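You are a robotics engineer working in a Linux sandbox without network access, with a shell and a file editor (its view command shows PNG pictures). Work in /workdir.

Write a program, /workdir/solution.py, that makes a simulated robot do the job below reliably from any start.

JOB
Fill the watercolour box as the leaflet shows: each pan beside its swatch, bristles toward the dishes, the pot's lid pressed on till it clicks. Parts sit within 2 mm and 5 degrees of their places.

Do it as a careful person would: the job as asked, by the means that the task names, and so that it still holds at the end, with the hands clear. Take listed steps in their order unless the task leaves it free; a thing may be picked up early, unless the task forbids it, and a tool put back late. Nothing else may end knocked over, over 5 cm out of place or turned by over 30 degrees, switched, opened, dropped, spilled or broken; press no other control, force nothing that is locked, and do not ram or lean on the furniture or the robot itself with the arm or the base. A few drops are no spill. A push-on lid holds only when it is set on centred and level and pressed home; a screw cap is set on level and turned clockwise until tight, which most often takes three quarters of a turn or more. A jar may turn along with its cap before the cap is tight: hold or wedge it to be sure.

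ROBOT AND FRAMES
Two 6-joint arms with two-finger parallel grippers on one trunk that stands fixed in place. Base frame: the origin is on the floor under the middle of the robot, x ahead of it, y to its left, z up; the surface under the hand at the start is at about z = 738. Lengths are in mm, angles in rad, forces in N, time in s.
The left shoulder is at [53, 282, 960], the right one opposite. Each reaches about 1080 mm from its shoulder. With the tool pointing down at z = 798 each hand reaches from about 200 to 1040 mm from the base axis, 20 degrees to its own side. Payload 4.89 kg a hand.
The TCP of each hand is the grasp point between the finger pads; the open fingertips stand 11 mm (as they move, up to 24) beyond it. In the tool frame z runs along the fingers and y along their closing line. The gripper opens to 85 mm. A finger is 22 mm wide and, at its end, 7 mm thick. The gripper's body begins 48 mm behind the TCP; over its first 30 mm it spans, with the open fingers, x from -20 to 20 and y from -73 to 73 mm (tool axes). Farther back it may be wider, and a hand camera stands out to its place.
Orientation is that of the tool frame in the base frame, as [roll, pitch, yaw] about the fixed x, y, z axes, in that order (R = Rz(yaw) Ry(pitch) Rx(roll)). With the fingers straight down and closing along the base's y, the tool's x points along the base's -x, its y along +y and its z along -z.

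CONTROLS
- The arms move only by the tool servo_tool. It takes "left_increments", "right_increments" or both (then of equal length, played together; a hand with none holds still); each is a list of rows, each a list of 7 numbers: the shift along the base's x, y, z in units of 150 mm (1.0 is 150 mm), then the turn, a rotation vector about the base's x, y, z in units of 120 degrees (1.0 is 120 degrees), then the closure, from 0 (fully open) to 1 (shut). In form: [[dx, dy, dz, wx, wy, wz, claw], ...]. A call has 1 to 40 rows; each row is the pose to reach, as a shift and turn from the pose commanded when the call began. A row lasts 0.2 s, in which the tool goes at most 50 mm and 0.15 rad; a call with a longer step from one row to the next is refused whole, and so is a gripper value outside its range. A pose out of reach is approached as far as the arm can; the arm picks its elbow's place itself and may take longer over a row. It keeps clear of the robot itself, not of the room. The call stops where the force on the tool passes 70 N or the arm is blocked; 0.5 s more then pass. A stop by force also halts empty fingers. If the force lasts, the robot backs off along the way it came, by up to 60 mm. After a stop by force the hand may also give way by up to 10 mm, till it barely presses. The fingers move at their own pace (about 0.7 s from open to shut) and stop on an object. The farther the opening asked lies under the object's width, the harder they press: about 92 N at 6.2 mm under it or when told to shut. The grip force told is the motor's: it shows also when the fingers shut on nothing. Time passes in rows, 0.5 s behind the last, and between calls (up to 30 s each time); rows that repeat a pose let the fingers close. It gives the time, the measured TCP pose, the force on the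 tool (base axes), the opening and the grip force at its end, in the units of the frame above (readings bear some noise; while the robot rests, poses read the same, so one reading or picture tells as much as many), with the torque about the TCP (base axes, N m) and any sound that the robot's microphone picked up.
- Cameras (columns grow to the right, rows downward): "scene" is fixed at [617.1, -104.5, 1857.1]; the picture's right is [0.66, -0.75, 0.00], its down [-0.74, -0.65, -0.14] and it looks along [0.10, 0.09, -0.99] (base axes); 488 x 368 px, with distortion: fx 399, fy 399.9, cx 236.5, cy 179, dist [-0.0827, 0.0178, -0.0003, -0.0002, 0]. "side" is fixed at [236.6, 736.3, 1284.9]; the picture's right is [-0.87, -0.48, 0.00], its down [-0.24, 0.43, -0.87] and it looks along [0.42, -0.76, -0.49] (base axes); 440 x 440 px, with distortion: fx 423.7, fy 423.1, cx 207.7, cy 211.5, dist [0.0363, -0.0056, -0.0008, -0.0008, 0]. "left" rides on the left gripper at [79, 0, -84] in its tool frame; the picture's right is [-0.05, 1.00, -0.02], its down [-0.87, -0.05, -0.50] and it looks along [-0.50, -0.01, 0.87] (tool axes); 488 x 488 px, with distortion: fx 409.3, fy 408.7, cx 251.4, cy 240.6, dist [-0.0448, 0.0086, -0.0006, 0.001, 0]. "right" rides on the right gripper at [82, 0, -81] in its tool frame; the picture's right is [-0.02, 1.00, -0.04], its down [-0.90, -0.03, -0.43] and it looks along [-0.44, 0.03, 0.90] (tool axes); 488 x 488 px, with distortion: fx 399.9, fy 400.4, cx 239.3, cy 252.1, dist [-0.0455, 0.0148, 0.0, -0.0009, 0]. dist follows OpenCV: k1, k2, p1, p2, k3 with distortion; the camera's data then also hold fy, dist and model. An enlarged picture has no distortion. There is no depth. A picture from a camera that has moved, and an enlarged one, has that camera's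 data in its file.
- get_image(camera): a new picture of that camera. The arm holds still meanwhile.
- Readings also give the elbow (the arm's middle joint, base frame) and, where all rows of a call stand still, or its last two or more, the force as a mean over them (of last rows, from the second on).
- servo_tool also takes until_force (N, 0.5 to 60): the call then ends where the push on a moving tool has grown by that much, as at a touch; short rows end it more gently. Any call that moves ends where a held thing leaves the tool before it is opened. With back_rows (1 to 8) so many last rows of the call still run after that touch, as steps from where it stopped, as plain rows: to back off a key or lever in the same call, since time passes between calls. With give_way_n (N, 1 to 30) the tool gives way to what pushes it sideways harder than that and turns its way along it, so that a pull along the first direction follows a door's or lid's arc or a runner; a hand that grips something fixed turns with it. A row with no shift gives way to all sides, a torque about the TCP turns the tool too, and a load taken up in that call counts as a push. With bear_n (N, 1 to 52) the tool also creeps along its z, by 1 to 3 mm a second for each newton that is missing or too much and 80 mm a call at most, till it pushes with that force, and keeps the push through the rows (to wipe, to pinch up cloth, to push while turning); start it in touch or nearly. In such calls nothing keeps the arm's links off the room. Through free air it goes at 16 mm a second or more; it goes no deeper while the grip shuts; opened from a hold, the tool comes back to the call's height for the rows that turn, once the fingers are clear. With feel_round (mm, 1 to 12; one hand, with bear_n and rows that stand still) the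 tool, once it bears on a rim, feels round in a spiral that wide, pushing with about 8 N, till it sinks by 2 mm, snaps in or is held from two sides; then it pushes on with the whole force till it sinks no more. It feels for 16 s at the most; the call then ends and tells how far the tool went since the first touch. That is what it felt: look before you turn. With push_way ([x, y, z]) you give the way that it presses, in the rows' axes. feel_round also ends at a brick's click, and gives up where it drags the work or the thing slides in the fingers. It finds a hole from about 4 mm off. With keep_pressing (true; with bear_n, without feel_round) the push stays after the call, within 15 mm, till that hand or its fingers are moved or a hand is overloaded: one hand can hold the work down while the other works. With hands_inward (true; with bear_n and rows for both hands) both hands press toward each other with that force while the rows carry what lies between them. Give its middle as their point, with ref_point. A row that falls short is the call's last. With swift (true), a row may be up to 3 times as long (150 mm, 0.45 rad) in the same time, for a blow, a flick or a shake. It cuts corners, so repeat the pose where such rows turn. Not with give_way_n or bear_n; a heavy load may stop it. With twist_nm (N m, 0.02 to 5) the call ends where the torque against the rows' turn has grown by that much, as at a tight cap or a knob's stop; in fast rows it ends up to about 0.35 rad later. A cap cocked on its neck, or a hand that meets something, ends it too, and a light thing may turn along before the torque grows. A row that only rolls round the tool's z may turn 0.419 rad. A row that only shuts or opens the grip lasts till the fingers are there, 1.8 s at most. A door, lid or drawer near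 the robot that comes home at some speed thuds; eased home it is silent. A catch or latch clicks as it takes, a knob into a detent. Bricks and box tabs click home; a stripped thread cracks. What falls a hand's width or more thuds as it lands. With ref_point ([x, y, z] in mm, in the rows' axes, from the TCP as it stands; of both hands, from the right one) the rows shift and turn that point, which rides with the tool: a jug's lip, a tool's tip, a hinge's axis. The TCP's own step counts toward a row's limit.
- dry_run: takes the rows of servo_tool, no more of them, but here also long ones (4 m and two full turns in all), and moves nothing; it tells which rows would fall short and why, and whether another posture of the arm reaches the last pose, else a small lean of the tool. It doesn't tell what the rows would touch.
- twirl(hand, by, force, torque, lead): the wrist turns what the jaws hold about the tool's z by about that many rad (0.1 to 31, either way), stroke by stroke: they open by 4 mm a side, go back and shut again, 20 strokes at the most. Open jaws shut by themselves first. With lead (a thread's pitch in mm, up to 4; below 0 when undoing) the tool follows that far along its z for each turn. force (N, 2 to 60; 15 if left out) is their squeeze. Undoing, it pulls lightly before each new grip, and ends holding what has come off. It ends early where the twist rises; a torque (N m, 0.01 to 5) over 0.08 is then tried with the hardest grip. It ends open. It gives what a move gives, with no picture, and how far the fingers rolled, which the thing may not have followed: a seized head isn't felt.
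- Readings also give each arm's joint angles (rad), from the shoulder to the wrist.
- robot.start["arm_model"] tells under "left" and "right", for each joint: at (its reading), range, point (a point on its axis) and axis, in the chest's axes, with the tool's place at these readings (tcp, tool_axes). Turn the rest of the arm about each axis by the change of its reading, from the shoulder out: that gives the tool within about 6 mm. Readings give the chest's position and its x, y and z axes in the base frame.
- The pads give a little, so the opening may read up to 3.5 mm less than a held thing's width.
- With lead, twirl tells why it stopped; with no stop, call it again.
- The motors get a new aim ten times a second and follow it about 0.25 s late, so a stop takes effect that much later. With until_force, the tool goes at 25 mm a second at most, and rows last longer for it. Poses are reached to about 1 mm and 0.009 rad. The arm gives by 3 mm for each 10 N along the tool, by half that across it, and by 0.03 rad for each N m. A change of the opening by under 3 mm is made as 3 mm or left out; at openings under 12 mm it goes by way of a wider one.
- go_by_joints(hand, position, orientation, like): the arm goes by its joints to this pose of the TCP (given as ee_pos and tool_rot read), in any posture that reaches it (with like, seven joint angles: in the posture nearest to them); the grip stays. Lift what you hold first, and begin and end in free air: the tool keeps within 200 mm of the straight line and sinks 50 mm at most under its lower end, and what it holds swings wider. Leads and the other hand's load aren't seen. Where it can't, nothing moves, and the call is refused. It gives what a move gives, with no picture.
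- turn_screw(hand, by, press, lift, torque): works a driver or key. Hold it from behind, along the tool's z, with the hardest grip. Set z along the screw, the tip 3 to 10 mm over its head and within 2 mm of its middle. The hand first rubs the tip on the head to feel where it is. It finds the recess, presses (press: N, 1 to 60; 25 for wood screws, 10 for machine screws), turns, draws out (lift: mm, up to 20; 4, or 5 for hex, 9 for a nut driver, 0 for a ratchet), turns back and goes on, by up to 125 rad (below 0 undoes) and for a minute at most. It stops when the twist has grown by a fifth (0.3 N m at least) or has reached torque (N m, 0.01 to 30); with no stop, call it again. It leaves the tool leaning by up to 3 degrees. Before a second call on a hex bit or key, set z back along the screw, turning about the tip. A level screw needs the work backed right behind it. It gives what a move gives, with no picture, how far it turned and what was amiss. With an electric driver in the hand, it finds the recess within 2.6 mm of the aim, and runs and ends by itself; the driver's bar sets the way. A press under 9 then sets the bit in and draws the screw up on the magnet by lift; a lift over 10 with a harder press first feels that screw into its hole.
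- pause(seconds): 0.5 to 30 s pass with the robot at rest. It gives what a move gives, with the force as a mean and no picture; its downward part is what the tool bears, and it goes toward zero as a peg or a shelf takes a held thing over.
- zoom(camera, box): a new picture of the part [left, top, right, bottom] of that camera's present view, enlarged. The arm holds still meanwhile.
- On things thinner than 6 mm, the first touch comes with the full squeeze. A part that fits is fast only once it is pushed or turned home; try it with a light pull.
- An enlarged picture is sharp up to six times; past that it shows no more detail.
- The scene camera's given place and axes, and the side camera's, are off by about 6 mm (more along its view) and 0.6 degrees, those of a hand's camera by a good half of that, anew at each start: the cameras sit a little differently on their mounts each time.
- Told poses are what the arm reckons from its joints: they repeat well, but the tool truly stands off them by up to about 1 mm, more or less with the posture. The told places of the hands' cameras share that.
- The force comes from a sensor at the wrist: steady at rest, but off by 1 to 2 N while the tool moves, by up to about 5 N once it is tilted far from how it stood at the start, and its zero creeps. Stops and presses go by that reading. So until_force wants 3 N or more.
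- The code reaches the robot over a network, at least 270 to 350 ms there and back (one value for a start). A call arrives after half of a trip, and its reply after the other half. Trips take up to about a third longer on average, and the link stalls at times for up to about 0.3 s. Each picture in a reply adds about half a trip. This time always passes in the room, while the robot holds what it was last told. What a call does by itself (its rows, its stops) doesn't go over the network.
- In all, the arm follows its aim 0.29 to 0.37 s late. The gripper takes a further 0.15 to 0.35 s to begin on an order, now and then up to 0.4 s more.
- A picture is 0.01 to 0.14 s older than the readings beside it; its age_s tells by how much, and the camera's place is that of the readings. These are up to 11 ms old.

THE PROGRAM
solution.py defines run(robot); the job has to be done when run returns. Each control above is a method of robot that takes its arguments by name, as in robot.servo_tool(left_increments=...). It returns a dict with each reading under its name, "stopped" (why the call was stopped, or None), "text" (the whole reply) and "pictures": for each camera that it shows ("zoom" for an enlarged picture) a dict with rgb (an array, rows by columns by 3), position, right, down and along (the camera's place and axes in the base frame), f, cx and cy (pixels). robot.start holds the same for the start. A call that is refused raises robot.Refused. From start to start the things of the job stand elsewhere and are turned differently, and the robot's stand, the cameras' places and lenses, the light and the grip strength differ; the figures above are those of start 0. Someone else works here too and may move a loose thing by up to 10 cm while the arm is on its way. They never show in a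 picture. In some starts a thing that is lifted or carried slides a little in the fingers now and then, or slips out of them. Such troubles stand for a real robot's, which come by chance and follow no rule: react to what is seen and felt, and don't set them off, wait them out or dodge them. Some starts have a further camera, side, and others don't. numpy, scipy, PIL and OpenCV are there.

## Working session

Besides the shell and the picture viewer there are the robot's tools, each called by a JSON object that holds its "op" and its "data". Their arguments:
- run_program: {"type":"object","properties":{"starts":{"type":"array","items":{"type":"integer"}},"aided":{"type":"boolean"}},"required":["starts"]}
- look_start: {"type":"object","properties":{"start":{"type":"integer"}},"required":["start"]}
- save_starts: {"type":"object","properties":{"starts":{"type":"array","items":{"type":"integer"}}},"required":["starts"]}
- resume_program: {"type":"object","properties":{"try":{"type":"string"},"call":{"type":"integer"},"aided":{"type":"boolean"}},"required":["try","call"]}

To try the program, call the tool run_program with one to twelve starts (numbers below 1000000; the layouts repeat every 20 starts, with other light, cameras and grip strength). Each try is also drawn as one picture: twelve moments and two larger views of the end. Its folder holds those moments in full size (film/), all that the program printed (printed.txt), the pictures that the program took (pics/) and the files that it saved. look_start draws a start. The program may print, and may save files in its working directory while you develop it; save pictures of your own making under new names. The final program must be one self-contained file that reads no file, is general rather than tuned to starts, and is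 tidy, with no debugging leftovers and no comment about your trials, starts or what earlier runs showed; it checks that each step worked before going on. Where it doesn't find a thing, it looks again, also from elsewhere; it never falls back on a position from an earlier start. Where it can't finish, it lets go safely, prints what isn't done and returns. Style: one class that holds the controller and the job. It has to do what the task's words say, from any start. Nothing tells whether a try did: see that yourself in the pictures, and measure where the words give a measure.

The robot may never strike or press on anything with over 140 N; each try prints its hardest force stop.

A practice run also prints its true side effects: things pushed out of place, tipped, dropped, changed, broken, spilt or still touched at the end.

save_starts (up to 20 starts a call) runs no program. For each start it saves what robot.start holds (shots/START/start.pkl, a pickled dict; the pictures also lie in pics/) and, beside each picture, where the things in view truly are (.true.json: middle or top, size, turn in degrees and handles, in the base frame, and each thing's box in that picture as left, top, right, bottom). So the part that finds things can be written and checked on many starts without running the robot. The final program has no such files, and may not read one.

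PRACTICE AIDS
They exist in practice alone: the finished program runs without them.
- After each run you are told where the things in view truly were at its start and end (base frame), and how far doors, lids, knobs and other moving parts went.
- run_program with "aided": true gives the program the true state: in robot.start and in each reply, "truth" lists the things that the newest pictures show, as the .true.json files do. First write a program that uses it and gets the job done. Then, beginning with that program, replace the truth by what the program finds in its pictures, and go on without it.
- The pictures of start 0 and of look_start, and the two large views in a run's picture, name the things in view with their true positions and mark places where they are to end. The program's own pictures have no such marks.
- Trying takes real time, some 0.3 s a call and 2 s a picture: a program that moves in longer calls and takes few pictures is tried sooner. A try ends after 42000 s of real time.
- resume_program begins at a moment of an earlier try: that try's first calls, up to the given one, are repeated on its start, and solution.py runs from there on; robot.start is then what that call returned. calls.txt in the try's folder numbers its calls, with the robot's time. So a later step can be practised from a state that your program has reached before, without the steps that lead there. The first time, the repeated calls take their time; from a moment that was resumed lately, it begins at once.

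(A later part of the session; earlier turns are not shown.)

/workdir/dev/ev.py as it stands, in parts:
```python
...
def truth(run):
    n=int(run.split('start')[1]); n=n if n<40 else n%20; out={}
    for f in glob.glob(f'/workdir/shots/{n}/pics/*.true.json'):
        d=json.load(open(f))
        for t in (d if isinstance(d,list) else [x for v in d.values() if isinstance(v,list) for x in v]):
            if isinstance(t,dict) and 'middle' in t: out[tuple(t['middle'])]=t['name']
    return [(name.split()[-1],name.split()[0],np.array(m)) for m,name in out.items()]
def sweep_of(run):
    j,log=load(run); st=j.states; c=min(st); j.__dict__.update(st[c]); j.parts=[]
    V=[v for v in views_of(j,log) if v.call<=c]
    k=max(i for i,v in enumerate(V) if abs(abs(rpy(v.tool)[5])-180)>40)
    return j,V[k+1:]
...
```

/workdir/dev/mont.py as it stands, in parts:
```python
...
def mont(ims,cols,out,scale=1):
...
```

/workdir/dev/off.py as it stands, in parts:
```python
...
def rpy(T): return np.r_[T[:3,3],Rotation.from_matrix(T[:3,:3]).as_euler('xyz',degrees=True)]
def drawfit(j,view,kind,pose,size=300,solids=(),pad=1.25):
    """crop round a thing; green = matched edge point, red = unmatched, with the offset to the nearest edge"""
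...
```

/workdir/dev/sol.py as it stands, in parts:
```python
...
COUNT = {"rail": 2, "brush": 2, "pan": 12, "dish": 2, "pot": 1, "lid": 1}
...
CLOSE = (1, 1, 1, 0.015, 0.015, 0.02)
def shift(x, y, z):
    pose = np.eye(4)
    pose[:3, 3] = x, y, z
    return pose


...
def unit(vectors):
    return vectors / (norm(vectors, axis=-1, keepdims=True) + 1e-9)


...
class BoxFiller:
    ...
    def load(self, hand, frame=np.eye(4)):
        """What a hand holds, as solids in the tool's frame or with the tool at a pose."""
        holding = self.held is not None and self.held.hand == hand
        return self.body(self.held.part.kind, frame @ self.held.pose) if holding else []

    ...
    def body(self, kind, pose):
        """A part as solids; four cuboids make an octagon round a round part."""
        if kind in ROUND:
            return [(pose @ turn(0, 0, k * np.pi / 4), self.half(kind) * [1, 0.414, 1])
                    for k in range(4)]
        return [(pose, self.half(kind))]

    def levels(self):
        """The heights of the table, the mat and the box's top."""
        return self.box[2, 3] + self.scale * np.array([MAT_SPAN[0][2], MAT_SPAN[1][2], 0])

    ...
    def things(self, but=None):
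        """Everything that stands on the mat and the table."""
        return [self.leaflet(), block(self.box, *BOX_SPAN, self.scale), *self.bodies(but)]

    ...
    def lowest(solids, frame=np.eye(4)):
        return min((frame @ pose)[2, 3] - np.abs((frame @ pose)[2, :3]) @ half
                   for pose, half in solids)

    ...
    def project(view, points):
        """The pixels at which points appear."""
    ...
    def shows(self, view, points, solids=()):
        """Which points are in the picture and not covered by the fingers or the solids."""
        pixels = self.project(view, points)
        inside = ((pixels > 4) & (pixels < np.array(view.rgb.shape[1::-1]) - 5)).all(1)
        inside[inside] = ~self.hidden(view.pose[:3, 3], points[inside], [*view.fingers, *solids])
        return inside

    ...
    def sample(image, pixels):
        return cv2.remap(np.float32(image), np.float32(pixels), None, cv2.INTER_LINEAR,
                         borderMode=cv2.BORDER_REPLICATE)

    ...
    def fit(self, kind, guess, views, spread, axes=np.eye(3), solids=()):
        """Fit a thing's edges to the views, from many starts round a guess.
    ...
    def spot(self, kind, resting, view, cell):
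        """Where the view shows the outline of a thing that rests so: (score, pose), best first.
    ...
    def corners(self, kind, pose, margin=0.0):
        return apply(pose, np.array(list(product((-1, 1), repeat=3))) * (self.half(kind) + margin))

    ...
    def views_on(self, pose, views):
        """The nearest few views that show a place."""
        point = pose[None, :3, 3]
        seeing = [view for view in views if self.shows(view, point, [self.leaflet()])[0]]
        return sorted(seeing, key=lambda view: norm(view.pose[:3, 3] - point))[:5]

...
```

```bash
cd /workdir && cat src/h_job.py dev/hook.py dev/build.py dev/off.py dev/ev.py dev/tr.sh dev/ed.py dev/main_full.py
```

```text
    # ------------------------------------------------------------------ the job

    def offset(self, part, seat):
        """How far a part's middle is from its place in a seat, in the box's axes."""
        return apply(inv(self.box), part.pose[:3, 3]) - seat.place

    def targets(self, seat):
        """The poses in which a part fills a seat, allowing for the play of its rail or pot."""
        play = self.offset(seat.base.part, seat.base) * [0.5, 0.5, 0] if seat.base else 0
        step = 15 if seat.kind in ROUND else 360 if seat.kind == "brush" else 180
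        return [self.box @ shift(*(seat.place + play)) @ turn(0, 0, yaw * DEG)
                for yaw in range(0, 360, step)]

    def seated(self, part, seat):
        """Whether the part's measured pose is that of the seat, with no end standing proud."""
        offset = self.offset(part, seat)
        proud = abs(offset[2]) + np.abs(part.pose[2, :2]) @ self.half(part.kind)[:2]
        angle = (np.arccos(np.clip(part.pose[2, 2], -1, 1)) if seat.kind in ROUND
                 else min(norm(between(part.pose, target)[3:]) for target in self.targets(seat)))
        return norm(offset[:2]) < (1.3 if seat.kind == "brush" else 1.8) and proud < 2.7 and angle < 4 * DEG

    def unfilled(self):
        return [seat for seat in self.seats.values() if seat.part is None]

    def loose(self):
        used = [id(seat.part) for seat in self.seats.values()]
        return [part for part in self.parts if id(part) not in used]

    @staticmethod
    def match(seats, parts):
        """The pans among the parts, under the names of the cells whose swatches suit them best."""
        cells = [seat for seat in seats if seat.kind == "pan"]
        pans = [part for part in parts if part.kind == "pan"]
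        costs = [[0.2 if pan.paint is None else norm(pan.paint - cell.colour) for pan in pans]
                 for cell in cells]
        return {cells[i].name: pans[j] for i, j in zip(*linear_sum_assignment(np.square(costs)))}

    def choose(self, seat):
        """The loose part that belongs in a seat, or None if it has not been found."""
        if seat.kind == "pan":
            return self.match(self.unfilled(), self.loose()).get(seat.name)
        return min((part for part in self.loose() if part.kind == seat.kind), default=None,
                   key=lambda part: norm(self.offset(part, seat)))

    def deliver(self, part, seat):
        """Put a part in its seat; without a seat or a way to it, set it down on the mat."""
        direct = seat and upward(part.pose)[2] > 0 and self.plan(part, self.targets(seat))
        plan = direct or self.detour(part)
        self.pick(part, plan)
        self.put(plan.target, SINK[part.kind] * self.scale if direct else 0)

    def press_lid(self, lid):
        """Press on the lid's middle with the fingertips, ever harder; returns whether it clicked."""
        top = apply(lid.pose, self.half("lid") * [0, 0, 1])
        pose = shift(*top) @ DOWN @ shift(0, 0, -self.fingertip(15))
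        hand = min(SIDE, key=lambda name: norm(self.outward(name, top)))
        way = self.access(hand, shift(0, 0, 8) @ pose, 6, self.obstacles(), (0, 3, 6))
        if not way:
            raise RuntimeError("the lid cannot be reached")
        self.make_room(hand)
        self.opening[hand] = way.opening
        self.travel(hand, way.pose)
        for force in (20, 35, 48, 60):
            if not self.clicked:
                self.move(hand, shift(0, 0, -48) @ way.pose, 1.25, until_force=force)
                self.listen()
        self.move(hand, way.pose, 3)
        return self.clicked

    def advance(self, seat):
        """Do the next thing that a seat needs; returns whether it is filled."""
        chosen = self.choose(seat)
        strays = [part for part in self.loose() if part is not chosen and self.in_box(part)]
        part = max(strays, default=chosen, key=lambda stray: stray.pose[2, 3])
        if part is None:
            self.discover(self.sweep(self.random.uniform(-40, 40)))
            self.decoys.clear()
        elif not self.inspect(part):
            self.decoys.append(part.pose)
            self.search(part)
        elif strays:
            self.deliver(part, None)
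        elif self.choose(seat) is part:
            if not self.seated(part, seat):
                self.deliver(part, seat)
            elif seat.kind != "lid" or self.clicked:
                seat.part = part
            elif not self.press_lid(part):
                self.deliver(part, seat)
        return seat.part is not None

    def review(self):
        """Look the full box over and take up again each seat whose part is not right."""
        hand, views = self.handy(self.box[:3, 3]), []
        for y, sway in product((-120, -40, 40), (-20, 20)):
            views += self.look(hand, apply(self.box, [0, y, 10]), 220, lean=-12 * DEG, sway=sway * DEG)
        self.track_box(views)
        bases = {seat.base.name for seat in self.seats.values() if seat.base}
        seats = [seat for seat in self.seats.values() if seat.name not in bases]
        right = [self.recognise(seat.part, self.views_on(seat.part.pose, views), 0.4) > 0.4
                 and self.seated(seat.part, seat) for seat in seats]
        pans = self.match(seats, self.parts)
        for seat, good in zip(seats, right):
            if not good or pans.get(seat.name, seat.part) is not seat.part:
                print(f"{seat.name}: to be looked at again")
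                seat.part = None
        return True

    def prepare(self):
        self.withdraw()
        self.lay_out(self.calibrate())
        self.discover(self.sweep())
        return True

    def withdraw(self):
        self.recover()
        for hand in sorted(SIDE, key=lambda name: name != self.hand):
            self.park(hand)
        return True

    def attempt(self, name, step, tries):
        """Repeat a step till it tells that it is done, recovering after each failure."""
        action = step
        for _ in range(tries):
            try:
                if action():
                    return True
                action = step
            except (RuntimeError, ValueError, self.robot.Refused) as trouble:
                print(f"{name}: {trouble}")
                action = self.recover
        return False

    def fill(self):
        """Fill the empty seats in their order; returns False at one that cannot be filled."""
        return all(self.attempt(seat.name, partial(self.advance, seat), 24)
                   for seat in self.unfilled())

    def run(self):
        going = self.attempt("survey", self.prepare, 5)
        for _ in range(3):
            if going and self.unfilled():
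                going = self.fill() and self.attempt("review", self.review, 5)
        undone = [seat.name for seat in self.unfilled()] if self.seats else ["the whole box"]
        if not self.attempt("withdrawal", self.withdraw, 5):
            undone.append("clearing the hands")
        print("Not done: " + ", ".join(undone) if undone else "The box is filled.")


def run(robot):
    BoxFiller(robot).run()


import pickle as _pk, time as _time, traceback as _tb, copy as _copy
job_out = []
class _Rec:
    def __init__(s, robot):
        s._r = robot; s.start = robot.start; s.Refused = robot.Refused; s.log = []
    def __getattr__(s, name):
        def call(**k):
            r = getattr(s._r, name)(**k)
            q = dict(r); q['pictures'] = {c: {**p, 'rgb': cv2.imencode('.png', p['rgb'])[1]} for c, p in r.get('pictures', {}).items()}
            s.log.append((name, k, q))
            return r
        return call
def _state(job):
    return _copy.deepcopy({k: v for k, v in job.__dict__.items() if k not in ('robot', 'lens', 'reading') and not callable(v)})
def _rpy(T):
    return np.r_[T[:3, 3], Rotation.from_matrix(T[:3, :3]).as_euler('xyz', degrees=True)].round(1)
def _trace(job, count, out, states):
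    def say(*a): out.append(f'#{count()} t={job.reading["t"]:.0f} ' + ' '.join(str(x) for x in a))
    depth = []
    def wrap(name, after, before=None):
        f = getattr(job, name)
        def g(*a, **k):
            if before: before(*a)
            depth.append(name)
            try: r = f(*a, **k)
            except Exception as e:
                if name in ('advance', 'recover', 'prepare', 'review'): say('FAIL', name, e)
                raise
            finally: depth.pop()
            if after: after(r, *a, **k)
            return r
        setattr(job, name, g)
    def fit(r, kind, guess, views, *a, **k):
        if depth and depth[-1] in ('inspect', 'review', 'pick', 'check_load', 'track_box'):
            say('  fit', depth[-1], kind, len(views), 'sup %.2f n %d' % (r.support, r.count), 'moved', (between(guess, r.pose) * [1, 1, 1, 57.3, 57.3, 57.3]).round(1))
    def move(r, hand, pose, *a, **k):
        if k: say('  move', hand, k, 'stopped' if r else 'free', 'left', between(job.tool(hand), pose)[:3].round(1), 'F', job.reading[hand + '_wrist_force'], [l for l in job.reading['text'].split('\n') if 'ound' in l or 'eard' in l or 'click' in l or 'thud' in l])
    def adv(seat): states[count()] = _state(job); say('== advance', seat.name, 'cpu %.0f' % _time.process_time())
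    wrap('fit', fit); wrap('move', move)
    wrap('advance', None, adv)
    for n in ('check_load', 'track_box', 'prepare', 'review'): wrap(n, None)
    wrap('recover', None, lambda: say('recover'))
    wrap('search', None, lambda p, *a: say('search', p.kind, _rpy(p.pose)))
    wrap('pick', None, lambda p, pl: say(' pick', pl.hand, 'cost %.1f w %.1f open %.1f' % (pl.cost, pl.width, pl.take.opening), _rpy(pl.take.pose), '->', _rpy(pl.target @ pl.grip)))
    wrap('inspect', lambda r, p, *a: say(' inspect', r, p.kind, _rpy(p.pose), p.paint))
    wrap('discover', lambda r, v: say('discover', [(p.kind, *_rpy(p.pose).round().astype(int).tolist(), round(p.support, 2)) for p in job.parts if not job.in_box(p)], 'missing', {k: job.missing(k) for k in COUNT if job.missing(k)}), lambda v: states.__setitem__(count(), _state(job)))
    wrap('seated', lambda r, p, s: job.in_box(p) and say(' seated', r, s.name, _rpy(shift(*-s.place) @ inv(job.box) @ p.pose)))
    wrap('jaws', lambda r, h, o: say('  jaws', h, round(o, 1), '->', r, job.reading[h + '_finger_force'], 'F', job.reading[h + '_wrist_force']))
    wrap('settle', lambda r, h, p, pts: say('  settle', (between(p, job.tool(h)) * [1, 1, 1, 57.3, 57.3, 57.3]).round(1)))
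    if hasattr(job, 'press_lid'): wrap('press_lid', None, lambda *a: states.__setitem__(count(), _state(job)))
def run(robot):
    np.set_printoptions(suppress=True, precision=2, linewidth=170)
    if '_BLOB' in globals(): rec, job = _resume(robot)
    else: rec = _Rec(robot); job = BoxFiller(rec)
    out = []; states = {}; job_out[:] = [out]
    _trace(job, lambda: len(rec.log), out, states)
    try:
        _main(job)
    except Exception:
        print(_tb.format_exc()[-500:])
    finally:
        st = _state(job); st['reading'] = {k: v for k, v in job.reading.items() if k != 'pictures'}; st['states'] = states
        _pk.dump((rec.start, rec.log, st), open('log.pkl', 'wb'))
        open('trace.txt', 'w').write('\n'.join(out) + '\n')
        print('cpu %.0f' % _time.process_time(), 'calls', len(rec.log), 't', job.reading['t'])
def _resume(robot):
    import base64, zlib
    start, st = _pk.loads(zlib.decompress(base64.b85decode(_BLOB)))
    rec = _Rec(robot); rec.start = start; job = BoxFiller(rec); job.__dict__.update(st); job.reading = rec.pause(seconds=0.5)
    return rec, job
import sys,glob
s=''.join(open(f).read() for f in sorted(glob.glob('/workdir/src/*.py')))
open('/workdir/dev/sol.py','w').write(s)
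if len(sys.argv)>1 and sys.argv[1]=='lib': sys.exit()
if len(sys.argv)>1: s+=open('/workdir/dev/hook.py').read()+open(f'/workdir/dev/main_{sys.argv[1]}.py').read()
if len(sys.argv)>3:
    import pickle,base64,zlib,numpy as np
    start,log,st=pickle.load(open(sorted(glob.glob(f'/workdir/runs/{sys.argv[2]}*/log.pkl'),key=len)[0],'rb'))
    start=dict(start); start['pictures']={k:{**p,'rgb':np.zeros_like(p['rgb'])} for k,p in start['pictures'].items()}
    s+='\n_BLOB = %r\n'%base64.b85encode(zlib.compress(pickle.dumps((start,st['states'][int(sys.argv[3])])))).decode()
compile(s,'solution.py','exec'); open('/workdir/solution.py','w').write(s)
"""offline helpers: load a run's log, rebuild a job, draw overlays"""
import sys, pickle, importlib, subprocess, cv2, numpy as np, json, glob, time
sys.path.insert(0,'/workdir/dev')
subprocess.run([sys.executable,'/workdir/dev/build.py','lib'],check=True)
import sol
from sol import *
from mont import mont
np.set_printoptions(suppress=True, precision=2, linewidth=170)
def dec(q):
    q=dict(q); q['pictures']={c:{**p,'rgb':cv2.imdecode(p['rgb'],1)} for c,p in q.get('pictures',{}).items()}
    return q
class Fake:
    class Refused(Exception): pass
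    def __init__(s,start,log): s.start=start; s.log=log; s.i=0
    def __getattr__(s,name):
        def call(**k):
            n,kk,q=s.log[s.i]; s.i+=1
            assert n==name,(n,name,s.i)
            return dec(q)
        return call
def load(run,state=True):
    f=sorted(glob.glob(f'/workdir/runs/{run}*/log.pkl'),key=len)[0]
    start,log,st=pickle.load(open(f,'rb'))
    j=BoxFiller(Fake(start,log))
    if state: j.__dict__.update(st)
    return j,log
def views_of(j,log):
    """(call number, view) for every hand picture, with the job's present calibration"""
    out=[]; keep=j.reading; j.reading=j.robot.start
    for i,(n,k,q) in enumerate(log):
        if 'left_ee_pos' in q: j.reading=q
        if n in('get_image','zoom') and k['camera'] in SIDE:
            v=j.make_view(list(dec(q)['pictures'].values())[0],k['camera']); v.call=i+1; v.zoom=n=='zoom'; v.reading=j.reading; v.tool=j.tool(k['camera']); out.append(v)
    j.reading=keep
    return out
def draw(j,view,things,up=2,solids=(),crop=None):
    im=cv2.resize(view.rgb[...,::-1],None,fx=up,fy=up,interpolation=cv2.INTER_CUBIC); allp=[]
    for t in things:
        kind,pose=t[:2]; col=t[2] if len(t)>2 else (0,255,0)
        p,_,_=j.edges(kind,pose,view.pose[:3,3]); s=j.shows(view,p,solids)
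        px=(j.project(view,p[s])+.5)*up-.5; allp+=list(px)
        for u,v in px: cv2.circle(im,(int(u*16),int(v*16)),12,col,-1,cv2.LINE_AA,4)
    if crop and allp:
        c=(np.min(allp,0)+np.max(allp,0))/2; im=cv2.getRectSubPix(im,(crop,crop),tuple(np.round(c)+.5))
    return im
def drawsolids(j,view,solids,im,up=1,col=(0,255,255)):
    for pose,half in solids:
        c=apply(pose,np.array(list(product((-1,1),repeat=3)))*half); px=(j.project(view,c)+.5)*up-.5
        for a in range(8):
            for b in (1,2,4):
                if not a&b: cv2.line(im,tuple(px[a].astype(int)),tuple(px[a|b].astype(int)),col,1)
    return im
def rpy(T): return np.r_[T[:3,3],Rotation.from_matrix(T[:3,:3]).as_euler('xyz',degrees=True)]
def drawfit(j,view,kind,pose,size=300,solids=(),pad=1.25):
    """crop round a thing; green = matched edge point, red = unmatched, with the offset to the nearest edge"""
    tr=j.trace(kind,pose,view,1.5,solids)
    if tr is None: return np.zeros((size,size,3),np.uint8)
    c=(tr.pixels.min(0)+tr.pixels.max(0))/2; up=size/(np.ptp(tr.pixels,axis=0).max()*pad)
    M=np.array([[up,0,size/2-c[0]*up],[0,up,size/2-c[1]*up]]); im=cv2.warpAffine(view.rgb[...,::-1],M,(size,size),flags=cv2.INTER_CUBIC)
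    votes=tr.strength*np.exp(-.5*(tr.offsets/tr.blur[:,None])**2); m=votes.max(1)
    for p,s in zip(tr.pixels*up+M[:,2],m): cv2.circle(im,(int(p[0]*16),int(p[1]*16)),20,(0,int(255*min(1,2*s)),int(255*min(1,2-2*s))),-1,cv2.LINE_AA,4)
    cv2.putText(im,'%.2f'%m.mean(),(3,14),0,.45,(0,255,255),1)
    return im
"""evaluate discover() on logged sweeps against the truth"""
import os; os.environ['OMP_NUM_THREADS']=os.environ['OPENBLAS_NUM_THREADS']='1'
import sys,re; sys.path.insert(0,'/workdir/dev')
from off import *
cv2.setNumThreads(1)
def truth(run):
    n=int(run.split('start')[1]); n=n if n<40 else n%20; out={}
    for f in glob.glob(f'/workdir/shots/{n}/pics/*.true.json'):
        d=json.load(open(f))
        for t in (d if isinstance(d,list) else [x for v in d.values() if isinstance(v,list) for x in v]):
            if isinstance(t,dict) and 'middle' in t: out[tuple(t['middle'])]=t['name']
    return [(name.split()[-1],name.split()[0],np.array(m)) for m,name in out.items()]
def sweep_of(run):
    j,log=load(run); st=j.states; c=min(st); j.__dict__.update(st[c]); j.parts=[]
    V=[v for v in views_of(j,log) if v.call<=c]
    k=max(i for i,v in enumerate(V) if abs(abs(rpy(v.tool)[5])-180)>40)
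    return j,V[k+1:]
def one(run):
    j,V=sweep_of(run); T=truth(run); allc=[]; f=j.candidates
    def g(*a): r=f(*a); allc.extend(r); return r
    j.candidates=g; t=time.time(); j.discover(V); t=time.time()-t
    pickle.dump((allc,j.parts),open(f'/tmp/cand_{run}.pkl','wb'))
    ok=lambda p:any(k==p.kind and norm(m-p.pose[:3,3])<5 for k,_,m in T)
    s=f'{run} {len(V)}v {t:.0f}s'
    for k,n,m in T:
        if not any(p.kind==k and norm(m-p.pose[:3,3])<5 for p in j.parts):
            s+=f'\n   MISSED {n} {k} {m} '+str([(round(c.support,2),round(c.evidence)) for c in allc if c.kind==k and norm(m-c.pose[:3,3])<5])
    for p in j.parts:
        if p.kind in('rail','pan','dish') and not ok(p): s+=f'\n   JUNK {p.kind} {rpy(p.pose).round()} {p.support:.2f} {p.evidence:.0f}'
    s+='  weakest '+' '.join('%s %.2f'%(k,min([p.support for p in j.parts if p.kind==k],default=0)) for k in COUNT)
    return s
if __name__=='__main__':
    from multiprocessing import Pool
    for s in Pool(2).imap(one,sys.argv[1:]): print(s,flush=True)
#!/bin/bash
# usage: tr.sh run from to [width]
sed "s/{'until_force': \([0-9]*\)}/\1/; s/  */ /g" runs/$1/trace.txt | awk -v a=$2 -v b=$3 '{n=substr($1,2)+0} n>=a && n<=b' | cut -c1-${4:-150}
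import glob
def rep(a,b,f=None):
    """replace a with b in the one src file that has it"""
    hits=[p for p in ([f] if f else sorted(glob.glob('/workdir/src/*.py'))) if a in open(p).read()]
    assert len(hits)==1,(len(hits),a)
    s=open(hits[0]).read(); assert s.count(a)==1,(s.count(a),a)
    open(hits[0],'w').write(s.replace(a,b))
def method(name,text):
    """replace a whole method"""
    import re
    for p in sorted(glob.glob('/workdir/src/*.py')):
        s=open(p).read(); m=re.search(r'(    @staticmethod\n)?    def %s\('%name,s)
        if m:
            e=re.compile(r'\n\n(?=    def |    @|    # ---|\n?def |\Z)').search(s,m.end())
            open(p,'w').write(s[:m.start()]+(text.strip('\n')+'\n\n' if text else '')+s[e.end():]); return
    raise KeyError(name)
def _main(j):
    j.run()
```

```bash
cd /workdir && sed -i "s/'middle' in t: out\[tuple(t\['middle'\])\]/'centre' in t: out[tuple(t['centre'])]/" dev/ev.py && ls runs | tr '\n' ' ' && nproc && free -g | head -2 && ls /tmp/cand_* && python - <<'E'
import json
d=json.load(open('/workdir/shots/3/pics/000_scene.true.json'))
print(type(d)); print(json.dumps(d)[:900])
E
```

```text
002_start1 003_start18 004_start18 006_start18 007_start18 008_start1 009_start1 010_start1 011_start1 012_start1 012_start10 012_start5 013_start1 014_start1 014_start11 014_start14 014_start15 014_start16 014_start2 014_start3 014_start34 014_start4 014_start9 2
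               total        used        free      shared  buff/cache   available
Mem:               3           0           3           0           0           3
/tmp/cand_012_start10.pkl
/tmp/cand_012_start5.pkl
/tmp/cand_014_start1.pkl
/tmp/cand_014_start11.pkl
/tmp/cand_014_start14.pkl
/tmp/cand_014_start15.pkl
/tmp/cand_014_start16.pkl
/tmp/cand_014_start2.pkl
/tmp/cand_014_start3.pkl
/tmp/cand_014_start34.pkl
/tmp/cand_014_start4.pkl
/tmp/cand_014_start9.pkl
<class 'dict'>
{"time_s": 0.0, "things": [{"name": "pan rail", "centre": [793.0, 374.0, 763.0], "size": [173.0, 39.0, 14.0], "yaw": 104.0, "tilt": 0, "foot_top_z": [756.0, 770.0], "box": [187, 79, 219, 100]}, {"name": "pan rail", "centre": [691.0, 371.0, 763.0], "size": [173.0, 39.0, 14.0], "yaw": 111.0, "tilt": 0, "foot_top_z": [756.0, 770.0], "box": [196, 104, 205, 115]}, {"name": "blue paint pan", "centre": [545.0, -178.0, 754.0], "size": [20.0, 31.0, 16.0], "yaw": -97.0, "tilt": 0, "foot_top_z": [746.0, 762.0], "box": [267, 208, 277, 217]}, {"name": "red paint pan", "centre": [558.0, -247.0, 754.0], "size": [20.0, 31.0, 16.0], "yaw": 163.0, "tilt": 0, "foot_top_z": [746.0, 762.0], "box": [284, 215, 293, 225]}, {"name": "black paint pan", "centre": [560.0, -370.0, 754.0], "size": [20.0, 31.0, 16.0], "yaw": -151.0, "tilt": 0, "foot_top_z": [746.0, 762.0], "box": [312, 236, 322, 243]}, {"name": "beige
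```

```bash
cd /workdir && cat > /tmp/e1.py <<'E'
import sys; sys.path.insert(0,'/workdir/dev')
from ev import *
for f in sorted(glob.glob('/tmp/cand_*.pkl')):
    run=f[10:-4]; allc,parts=pickle.load(open(f,'rb')); T=truth(run)
    ok=lambda p:any(k==p.kind and norm(m-p.pose[:3,3])<5 for k,_,m in T)
    s=f'{run} T{len(T)}'
    for k,n,m in T:
        if not any(p.kind==k and norm(m-p.pose[:3,3])<5 for p in parts):
            s+=f'\n   MISSED {n} {k} {m} '+str([(round(c.support,2),round(c.evidence)) for c in allc if c.kind==k and norm(m-c.pose[:3,3])<8])
    for p in parts:
        if p.kind in('rail','pan','dish') and not ok(p): s+=f'\n   JUNK {p.kind} {rpy(p.pose).round()} {p.support:.2f} {p.evidence:.0f}'
    s+='  weakest '+' '.join('%s %.2f'%(k,min([p.support for p in parts if p.kind==k],default=0)) for k in COUNT)
    print(s)
E
python /tmp/e1.py
```

```text
012_start10 T16  weakest rail 0.86 brush 0.64 pan 0.56 dish 0.72 pot 0.78 lid 0.90
012_start5 T16  weakest rail 0.67 brush 0.53 pan 0.55 dish 0.58 pot 0.66 lid 0.61
014_start1 T16
   MISSED beige pan [ 709. -522.  744.] []  weakest rail 0.63 brush 0.47 pan 0.50 dish 0.48 pot 0.58 lid 0.58
014_start11 T16  weakest rail 0.62 brush 0.46 pan 0.61 dish 0.65 pot 0.00 lid 0.57
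014_start14 T16
   MISSED pan rail [870. 221. 754.] [(0.6, 243), (0.6, 253), (0.6, 254)]
   JUNK rail [870. 195. 753.   0.   0.  -1.] 0.65 325  weakest rail 0.65 brush 0.45 pan 0.46 dish 0.71 pot 0.00 lid 0.87
014_start15 T16  weakest rail 0.66 brush 0.50 pan 0.57 dish 0.75 pot 0.84 lid 0.87
014_start16 T16
   MISSED red pan [ 605. -198.  752.] []
   JUNK pan [718. 126. 780.  88.  -1.  88.] 0.47 50  weakest rail 0.80 brush 0.60 pan 0.47 dish 0.76 pot 0.70 lid 0.78
014_start2 T16  weakest rail 0.71 brush 0.49 pan 0.52 dish 0.72 pot 0.00 lid 0.82
014_start3 T16
   MISSED black pan [ 560. -370.  754.] []
   JUNK pan [625. -72. 768.  87.  -0.  97.] 0.44 36  weakest rail 0.74 brush 0.47 pan 0.44 dish 0.63 pot 0.00 lid 0.77
014_start34 T16  weakest rail 0.77 brush 0.54 pan 0.53 dish 0.71 pot 0.73 lid 0.87
014_start4 T16  weakest rail 0.75 brush 0.59 pan 0.66 dish 0.75 pot 0.78 lid 0.79
014_start9 T16
   MISSED pan rail [721. 213. 763.] [(0.77, 340), (0.59, 193), (0.55, 169)]
   JUNK rail [718. 185. 763.  -0.   0. 174.] 0.72 369  weakest rail 0.72 brush 0.56 pan 0.61 dish 0.74 pot 0.80 lid 0.78
```

```bash
cd /workdir && cat dev/mont.py && cat > /tmp/e2.py <<'E'
import sys; sys.path.insert(0,'/workdir/dev')
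from ev import *
ims=[]
for run,m in (('014_start16',(605,-198,752)),('014_start3',(560,-370,754)),('014_start1',(709,-522,744))):
    j,V=sweep_of(run); m=np.array(m,float)
    near=j.views_on(shift(*m),V)
    print(run,len(near),j.levels())
    lying=np.eye(4); resting=shift(0,0,j.levels()[1]-j.lowest(j.body('pan',lying)))
    allh=[]
    for v in V:
        h=j.spot('pan',resting,v,1.25)
        allh+=[(s,p,v) for s,p in h[:30]]
    allh.sort(key=lambda h:-h[0])
    print('  ',[(i,round(s,2),rpy(p)[[0,1,5]].round()) for i,(s,p,v) in enumerate(allh) if norm(p[:2,3]-m[:2])<14], len(allh))
    for v in (near+[None]*5)[:5]:
        if v is None: ims.append(np.zeros((240,240,3),np.uint8)); continue
        c=j.project(v,m[None])[0]
        ims.append(cv2.resize(cv2.getRectSubPix(v.rgb[...,::-1].copy(),(80,80),tuple(c)),(240,240),interpolation=cv2.INTER_CUBIC))
cv2.imwrite('v/a.png',np.vstack([np.hstack(ims[i:i+5]) for i in range(0,len(ims),5)]))
E
python /tmp/e2.py
```

```text
import sys,cv2,numpy as np
def mont(ims,cols,out,scale=1):
    h=max(i.shape[0] for i in ims); w=max(i.shape[1] for i in ims)
    rows=(len(ims)+cols-1)//cols
    M=np.zeros((rows*h,cols*w,3),np.uint8)
    for k,i in enumerate(ims):
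        if i.ndim==2: i=np.dstack([i]*3)
        M[k//cols*h:k//cols*h+i.shape[0],k%cols*w:k%cols*w+i.shape[1]]=i
    if scale!=1: M=cv2.resize(M,None,fx=scale,fy=scale,interpolation=cv2.INTER_AREA if scale<1 else cv2.INTER_CUBIC)
    cv2.imwrite(out,M)
if __name__=='__main__':
    mont([cv2.imread(f) for f in sys.argv[4:]],int(sys.argv[2]),sys.argv[1],float(sys.argv[3]))
014_start16 5 [744.42 753.77 770.61]
   [(245, np.float64(0.33), array([ 603., -202.,  106.])), (247, np.float64(0.33), array([ 599., -197.,  106.])), (316, np.float64(0.32), array([ 603., -198.,  106.])), (636, np.float64(0.27), array([ 597., -201.,  115.]))] 1080
014_start3 5 [746.29 756.14 773.88]
   [(320, np.float64(0.31), array([ 558., -376.,  119.])), (328, np.float64(0.31), array([ 554., -375.,  119.])), (415, np.float64(0.29), array([ 553., -369.,  119.])), (436, np.float64(0.29), array([ 559., -364.,  119.])), (702, np.float64(0.26), array([ 560., -370.,  119.])), (781, np.float64(0.25), array([ 568., -359.,  109.])), (1042, np.float64(0.22), array([ 566., -360.,  109.]))] 1119
014_start1 5 [736.62 746.28 763.66]
   [(16, np.float64(0.49), array([ 703., -515.,   19.])), (17, np.float64(0.49), array([ 707., -522.,   19.])), (20, np.float64(0.48), array([ 702., -521.,   19.])), (33, np.float64(0.47), array([ 708., -517.,   19.])), (34, np.float64(0.47), array([ 698., -519.,   19.])), (170, np.float64(0.35), array([ 698., -515.,    9.])), (805, np.float64(0.24), array([ 716., -533.,   19.])), (969, np.float64(0.22), array([ 706., -534.,   19.]))] 1092
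```

View /workdir/v/a.png

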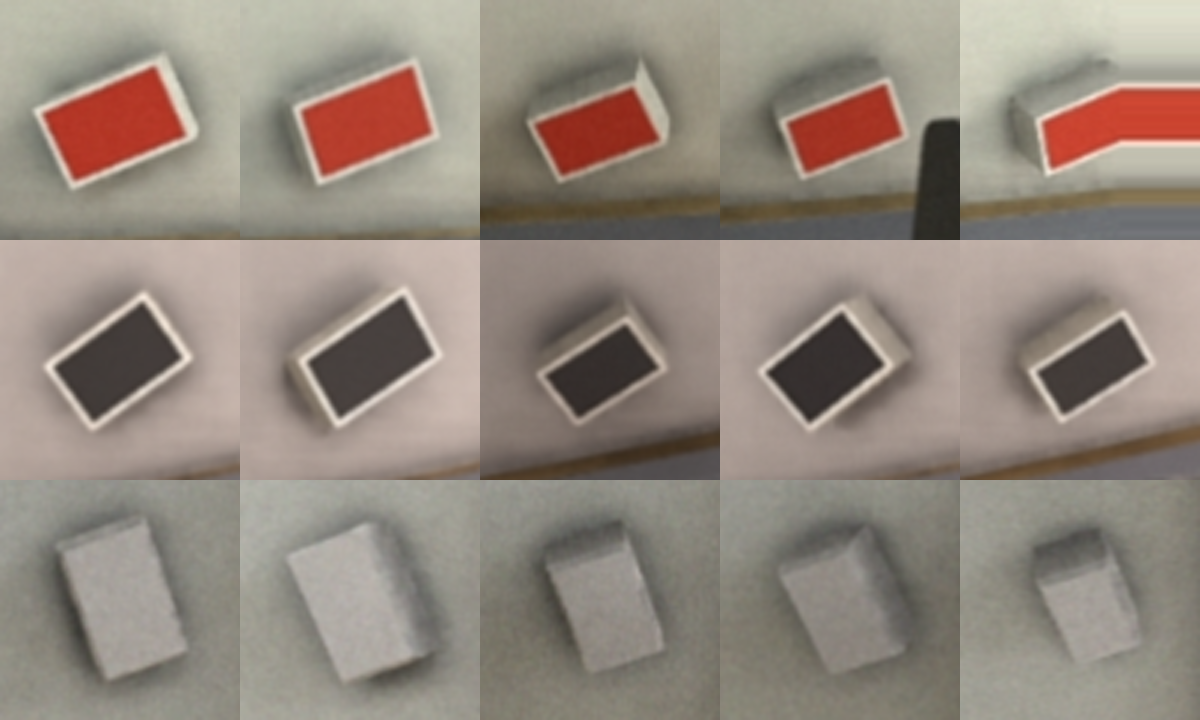

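```bash
cd /workdir && cat > /tmp/e3.py <<'E'
import sys; sys.path.insert(0,'/workdir/dev')
from ev import *
ims=[]
for run,m in (('014_start14',(870,195,753)),('014_start9',(718,185,763))):
    j,V=sweep_of(run); m=np.array(m,float)
    allc,parts=pickle.load(open(f'/tmp/cand_{run}.pkl','rb'))
    p=[p for p in parts if norm(p.pose[:3,3]-m)<3][0]
    near=j.views_on(p.pose,V)
    for d in (-28,0,28):
        r=j.fit('rail',p.pose@shift(0,d*j.scale,0),near,CLOSE,solids=j.things()); print(run,d,rpy(r.pose).round(1),'%.2f %d %.0f'%(r.support,r.count,r.evidence))
    ims+=[drawfit(j,v,'rail',p.pose,300,j.things(),1.5) for v in near[:4]]
mont(ims,4,'v/a.png')
E
python /tmp/e3.py
```

```text
014_start14 -28 [869.7 168.9 752.6   0.3   0.   -1.1] 0.59 1030 244
014_start14 0 [870.3 195.1 752.6   0.2   0.1  -1.2] 0.65 1074 324
014_start14 28 [870.9 221.3 752.5   0.    0.   -1.2] 0.76 1036 424
014_start9 -28 [721.1 212.1 762.7  -0.1   0.1 173.7] 0.83 1033 500
014_start9 0 [718.1 184.9 762.7  -0.    0.  173.7] 0.72 1006 369
014_start9 28 [715.1 157.8 762.7   0.    0.  173.7] 0.64 928 273
```

View /workdir/v/a.png

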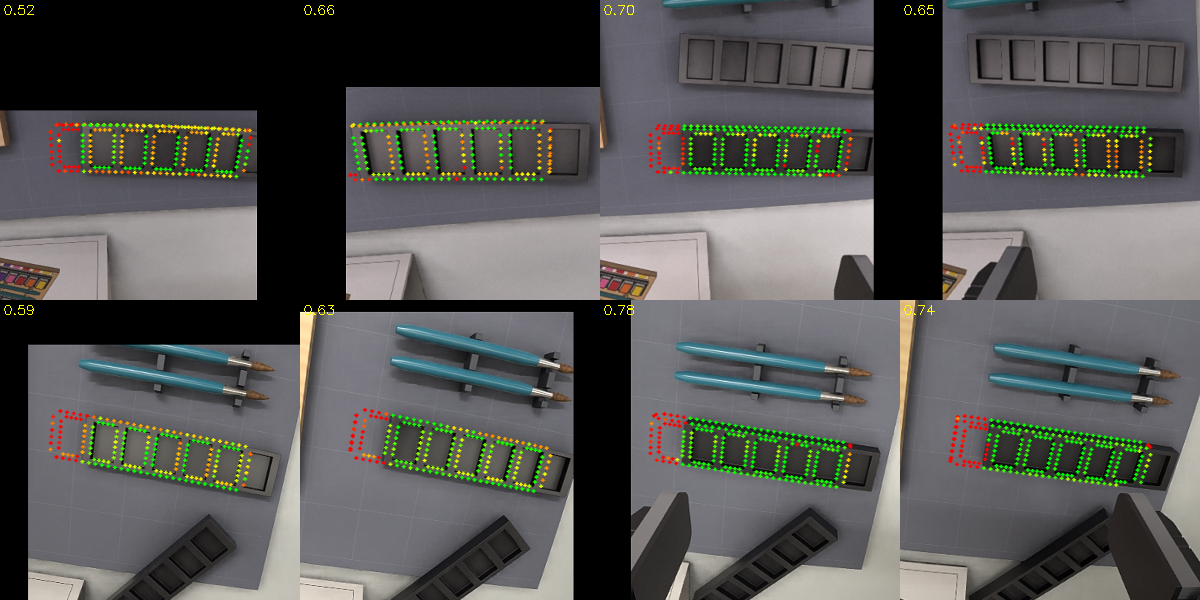

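```bash
cd /workdir && cat >> dev/off.py <<'E'
def mosaic(j,V,z,cell=2.0,x0=1000,x1=400,y0=620,y1=-640):
    xs=np.arange(x0,x1,-cell); ys=np.arange(y0,y1,-cell)
    g=np.stack(np.broadcast_arrays(xs[:,None],ys[None],z),-1); P=g.reshape(-1,3)
    best=np.full(g.shape[:2],-1.0); out=np.zeros(g.shape,np.uint8)
    for v in V:
        s=j.shows(v,P).reshape(g.shape[:2]); q=np.where(s,unit(v.pose[:3,3]-g)[...,2],-2); m=q>best
        out[m]=j.sample(v.rgb,j.project(v,g))[m]; best=np.maximum(best,q)
    out=out[...,::-1].copy()
    for p in j.parts:
        c=j.corners(p.kind,p.pose,3); px=np.c_[(y0-c[:,1])/cell,(x0-c[:,0])/cell]
        cv2.polylines(out,[cv2.convexHull(px.astype(np.int32))],True,(0,255,0),1)
    return out
E
cat > /tmp/e4.py <<'E'
import sys; sys.path.insert(0,'/workdir/dev')
from ev import *
ims=[]
for run in ('014_start2','014_start3','014_start11','014_start14'):
    j,V=sweep_of(run)
    allc,j.parts=pickle.load(open(f'/tmp/cand_{run}.pkl','rb'))
    print(run,[(rpy(c.pose).round().tolist(),round(c.support,2)) for c in allc if c.kind=='pot'])
    ims.append(mosaic(j,V,j.levels()[1]+10))
mont(ims,2,'v/a.png')
E
python /tmp/e4.py
```

```text
014_start2 [([765.0, 399.0, 776.0, 89.0, 0.0, 88.0], 0.3)]
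014_start3 []
014_start11 [([855.0, -6.0, 766.0, 89.0, -0.0, 6.0], 0.35)]
014_start14 [([866.0, 192.0, 777.0, 89.0, 0.0, -2.0], 0.34)]
```

View /workdir/v/a.png

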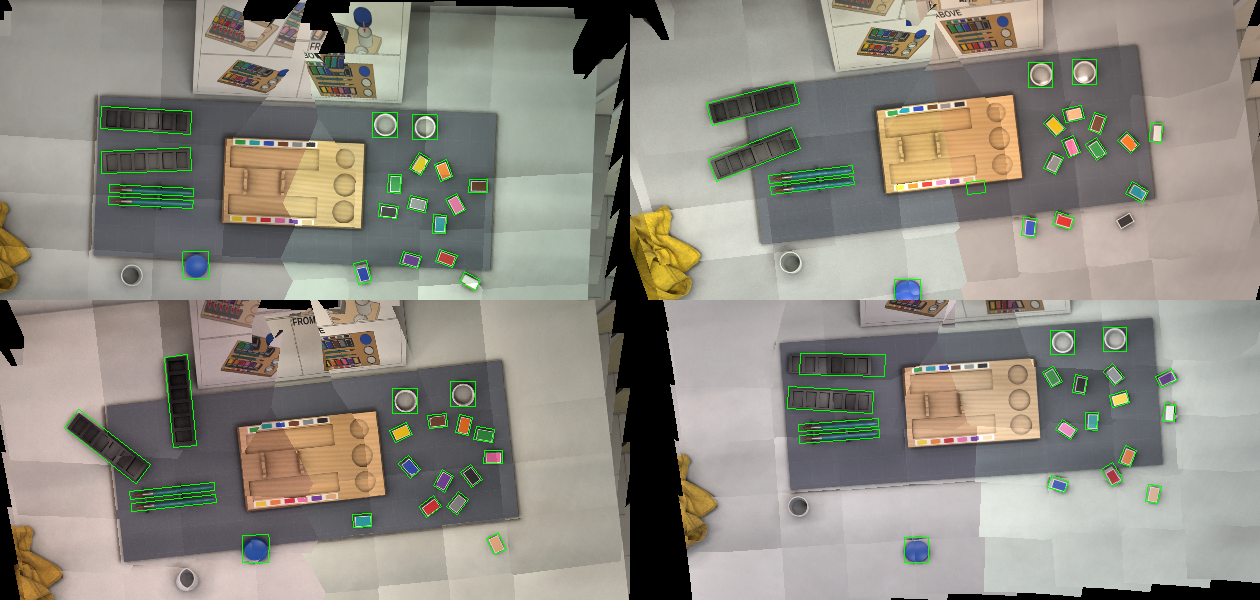

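```bash
cd /workdir && cat > /tmp/e5.py <<'E'
import sys; sys.path.insert(0,'/workdir/dev')
from ev import *
ims=[]
for run,px in (('014_start2',(131,274)),('014_start3',(160,262)),('014_start11',(186,279)),('014_start14',(168,206))):
    j,V=sweep_of(run); m=np.array([1000-2*px[1],620-2*px[0],j.levels()[0]+21.5*j.scale])
    near=j.views_on(shift(*m),V)
    for lev in (0,1):
        resting=shift(0,0,j.levels()[lev]+21.5*j.scale); allh=[]
        for v in V: allh+=[(s,p,v) for s,p in j.spot('pot',resting,v,1.25)[:30]]
        allh.sort(key=lambda h:-h[0])
        print(run,lev,[(i,round(float(s),2),*rpy(p)[:2].round().astype(int).tolist()) for i,(s,p,v) in enumerate(allh) if norm(p[:2,3]-m[:2])<20][:4], len(allh))
    r=j.fit('pot',shift(*m),near,[6,6,2,.01,.01,0]); print('  ',rpy(r.pose),m,r.support,len(near))
    ims+=[drawfit(j,v,'pot',r.pose,200) for v in (near*3)[:5]]
mont(ims,5,'v/a.png')
E
python /tmp/e5.py
```

```text
014_start2 0 [(3, 0.42, 450, 360), (8, 0.4, 450, 358), (10, 0.4, 450, 359), (25, 0.37, 451, 360)] 294
014_start2 1 [(29, 0.35, 446, 366), (32, 0.35, 446, 360), (38, 0.34, 451, 366), (46, 0.32, 445, 353)] 270
   [449.99 358.93 756.41   0.02  -0.31  -0.  ] [452.   358.   758.63] 0.7911315560340881 5
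014_start3 0 [(8, 0.41, 474, 297), (11, 0.4, 476, 299), (16, 0.4, 475, 298), (32, 0.37, 474, 297)] 286
014_start3 1 [(36, 0.34, 470, 290), (37, 0.34, 470, 296), (39, 0.33, 470, 302), (61, 0.3, 473, 293)] 270
   [474.28 297.93 766.37   0.12  -0.21   0.  ] [476.   300.   767.47] 0.6920276284217834 5
014_start11 0 [(4, 0.41, 440, 246), (9, 0.39, 441, 246), (13, 0.38, 440, 247), (14, 0.38, 440, 247)] 238
014_start11 1 [(30, 0.33, 435, 233), (38, 0.32, 435, 259), (51, 0.29, 437, 242), (52, 0.29, 436, 248)] 234
   [440.63 246.21 755.51  -0.65   0.01  -0.  ] [442.   248.   756.16] 0.5193870067596436 5
014_start14 0 [(5, 0.38, 586, 283), (12, 0.37, 586, 283), (26, 0.35, 587, 284), (27, 0.35, 587, 282)] 242
014_start14 1 [(49, 0.31, 582, 281), (61, 0.29, 585, 288), (72, 0.28, 586, 281), (84, 0.28, 582, 287)] 234
   [586.64 282.72 756.69  -0.17  -0.24   0.  ] [588.   284.   757.83] 0.7539606094360352 4
```

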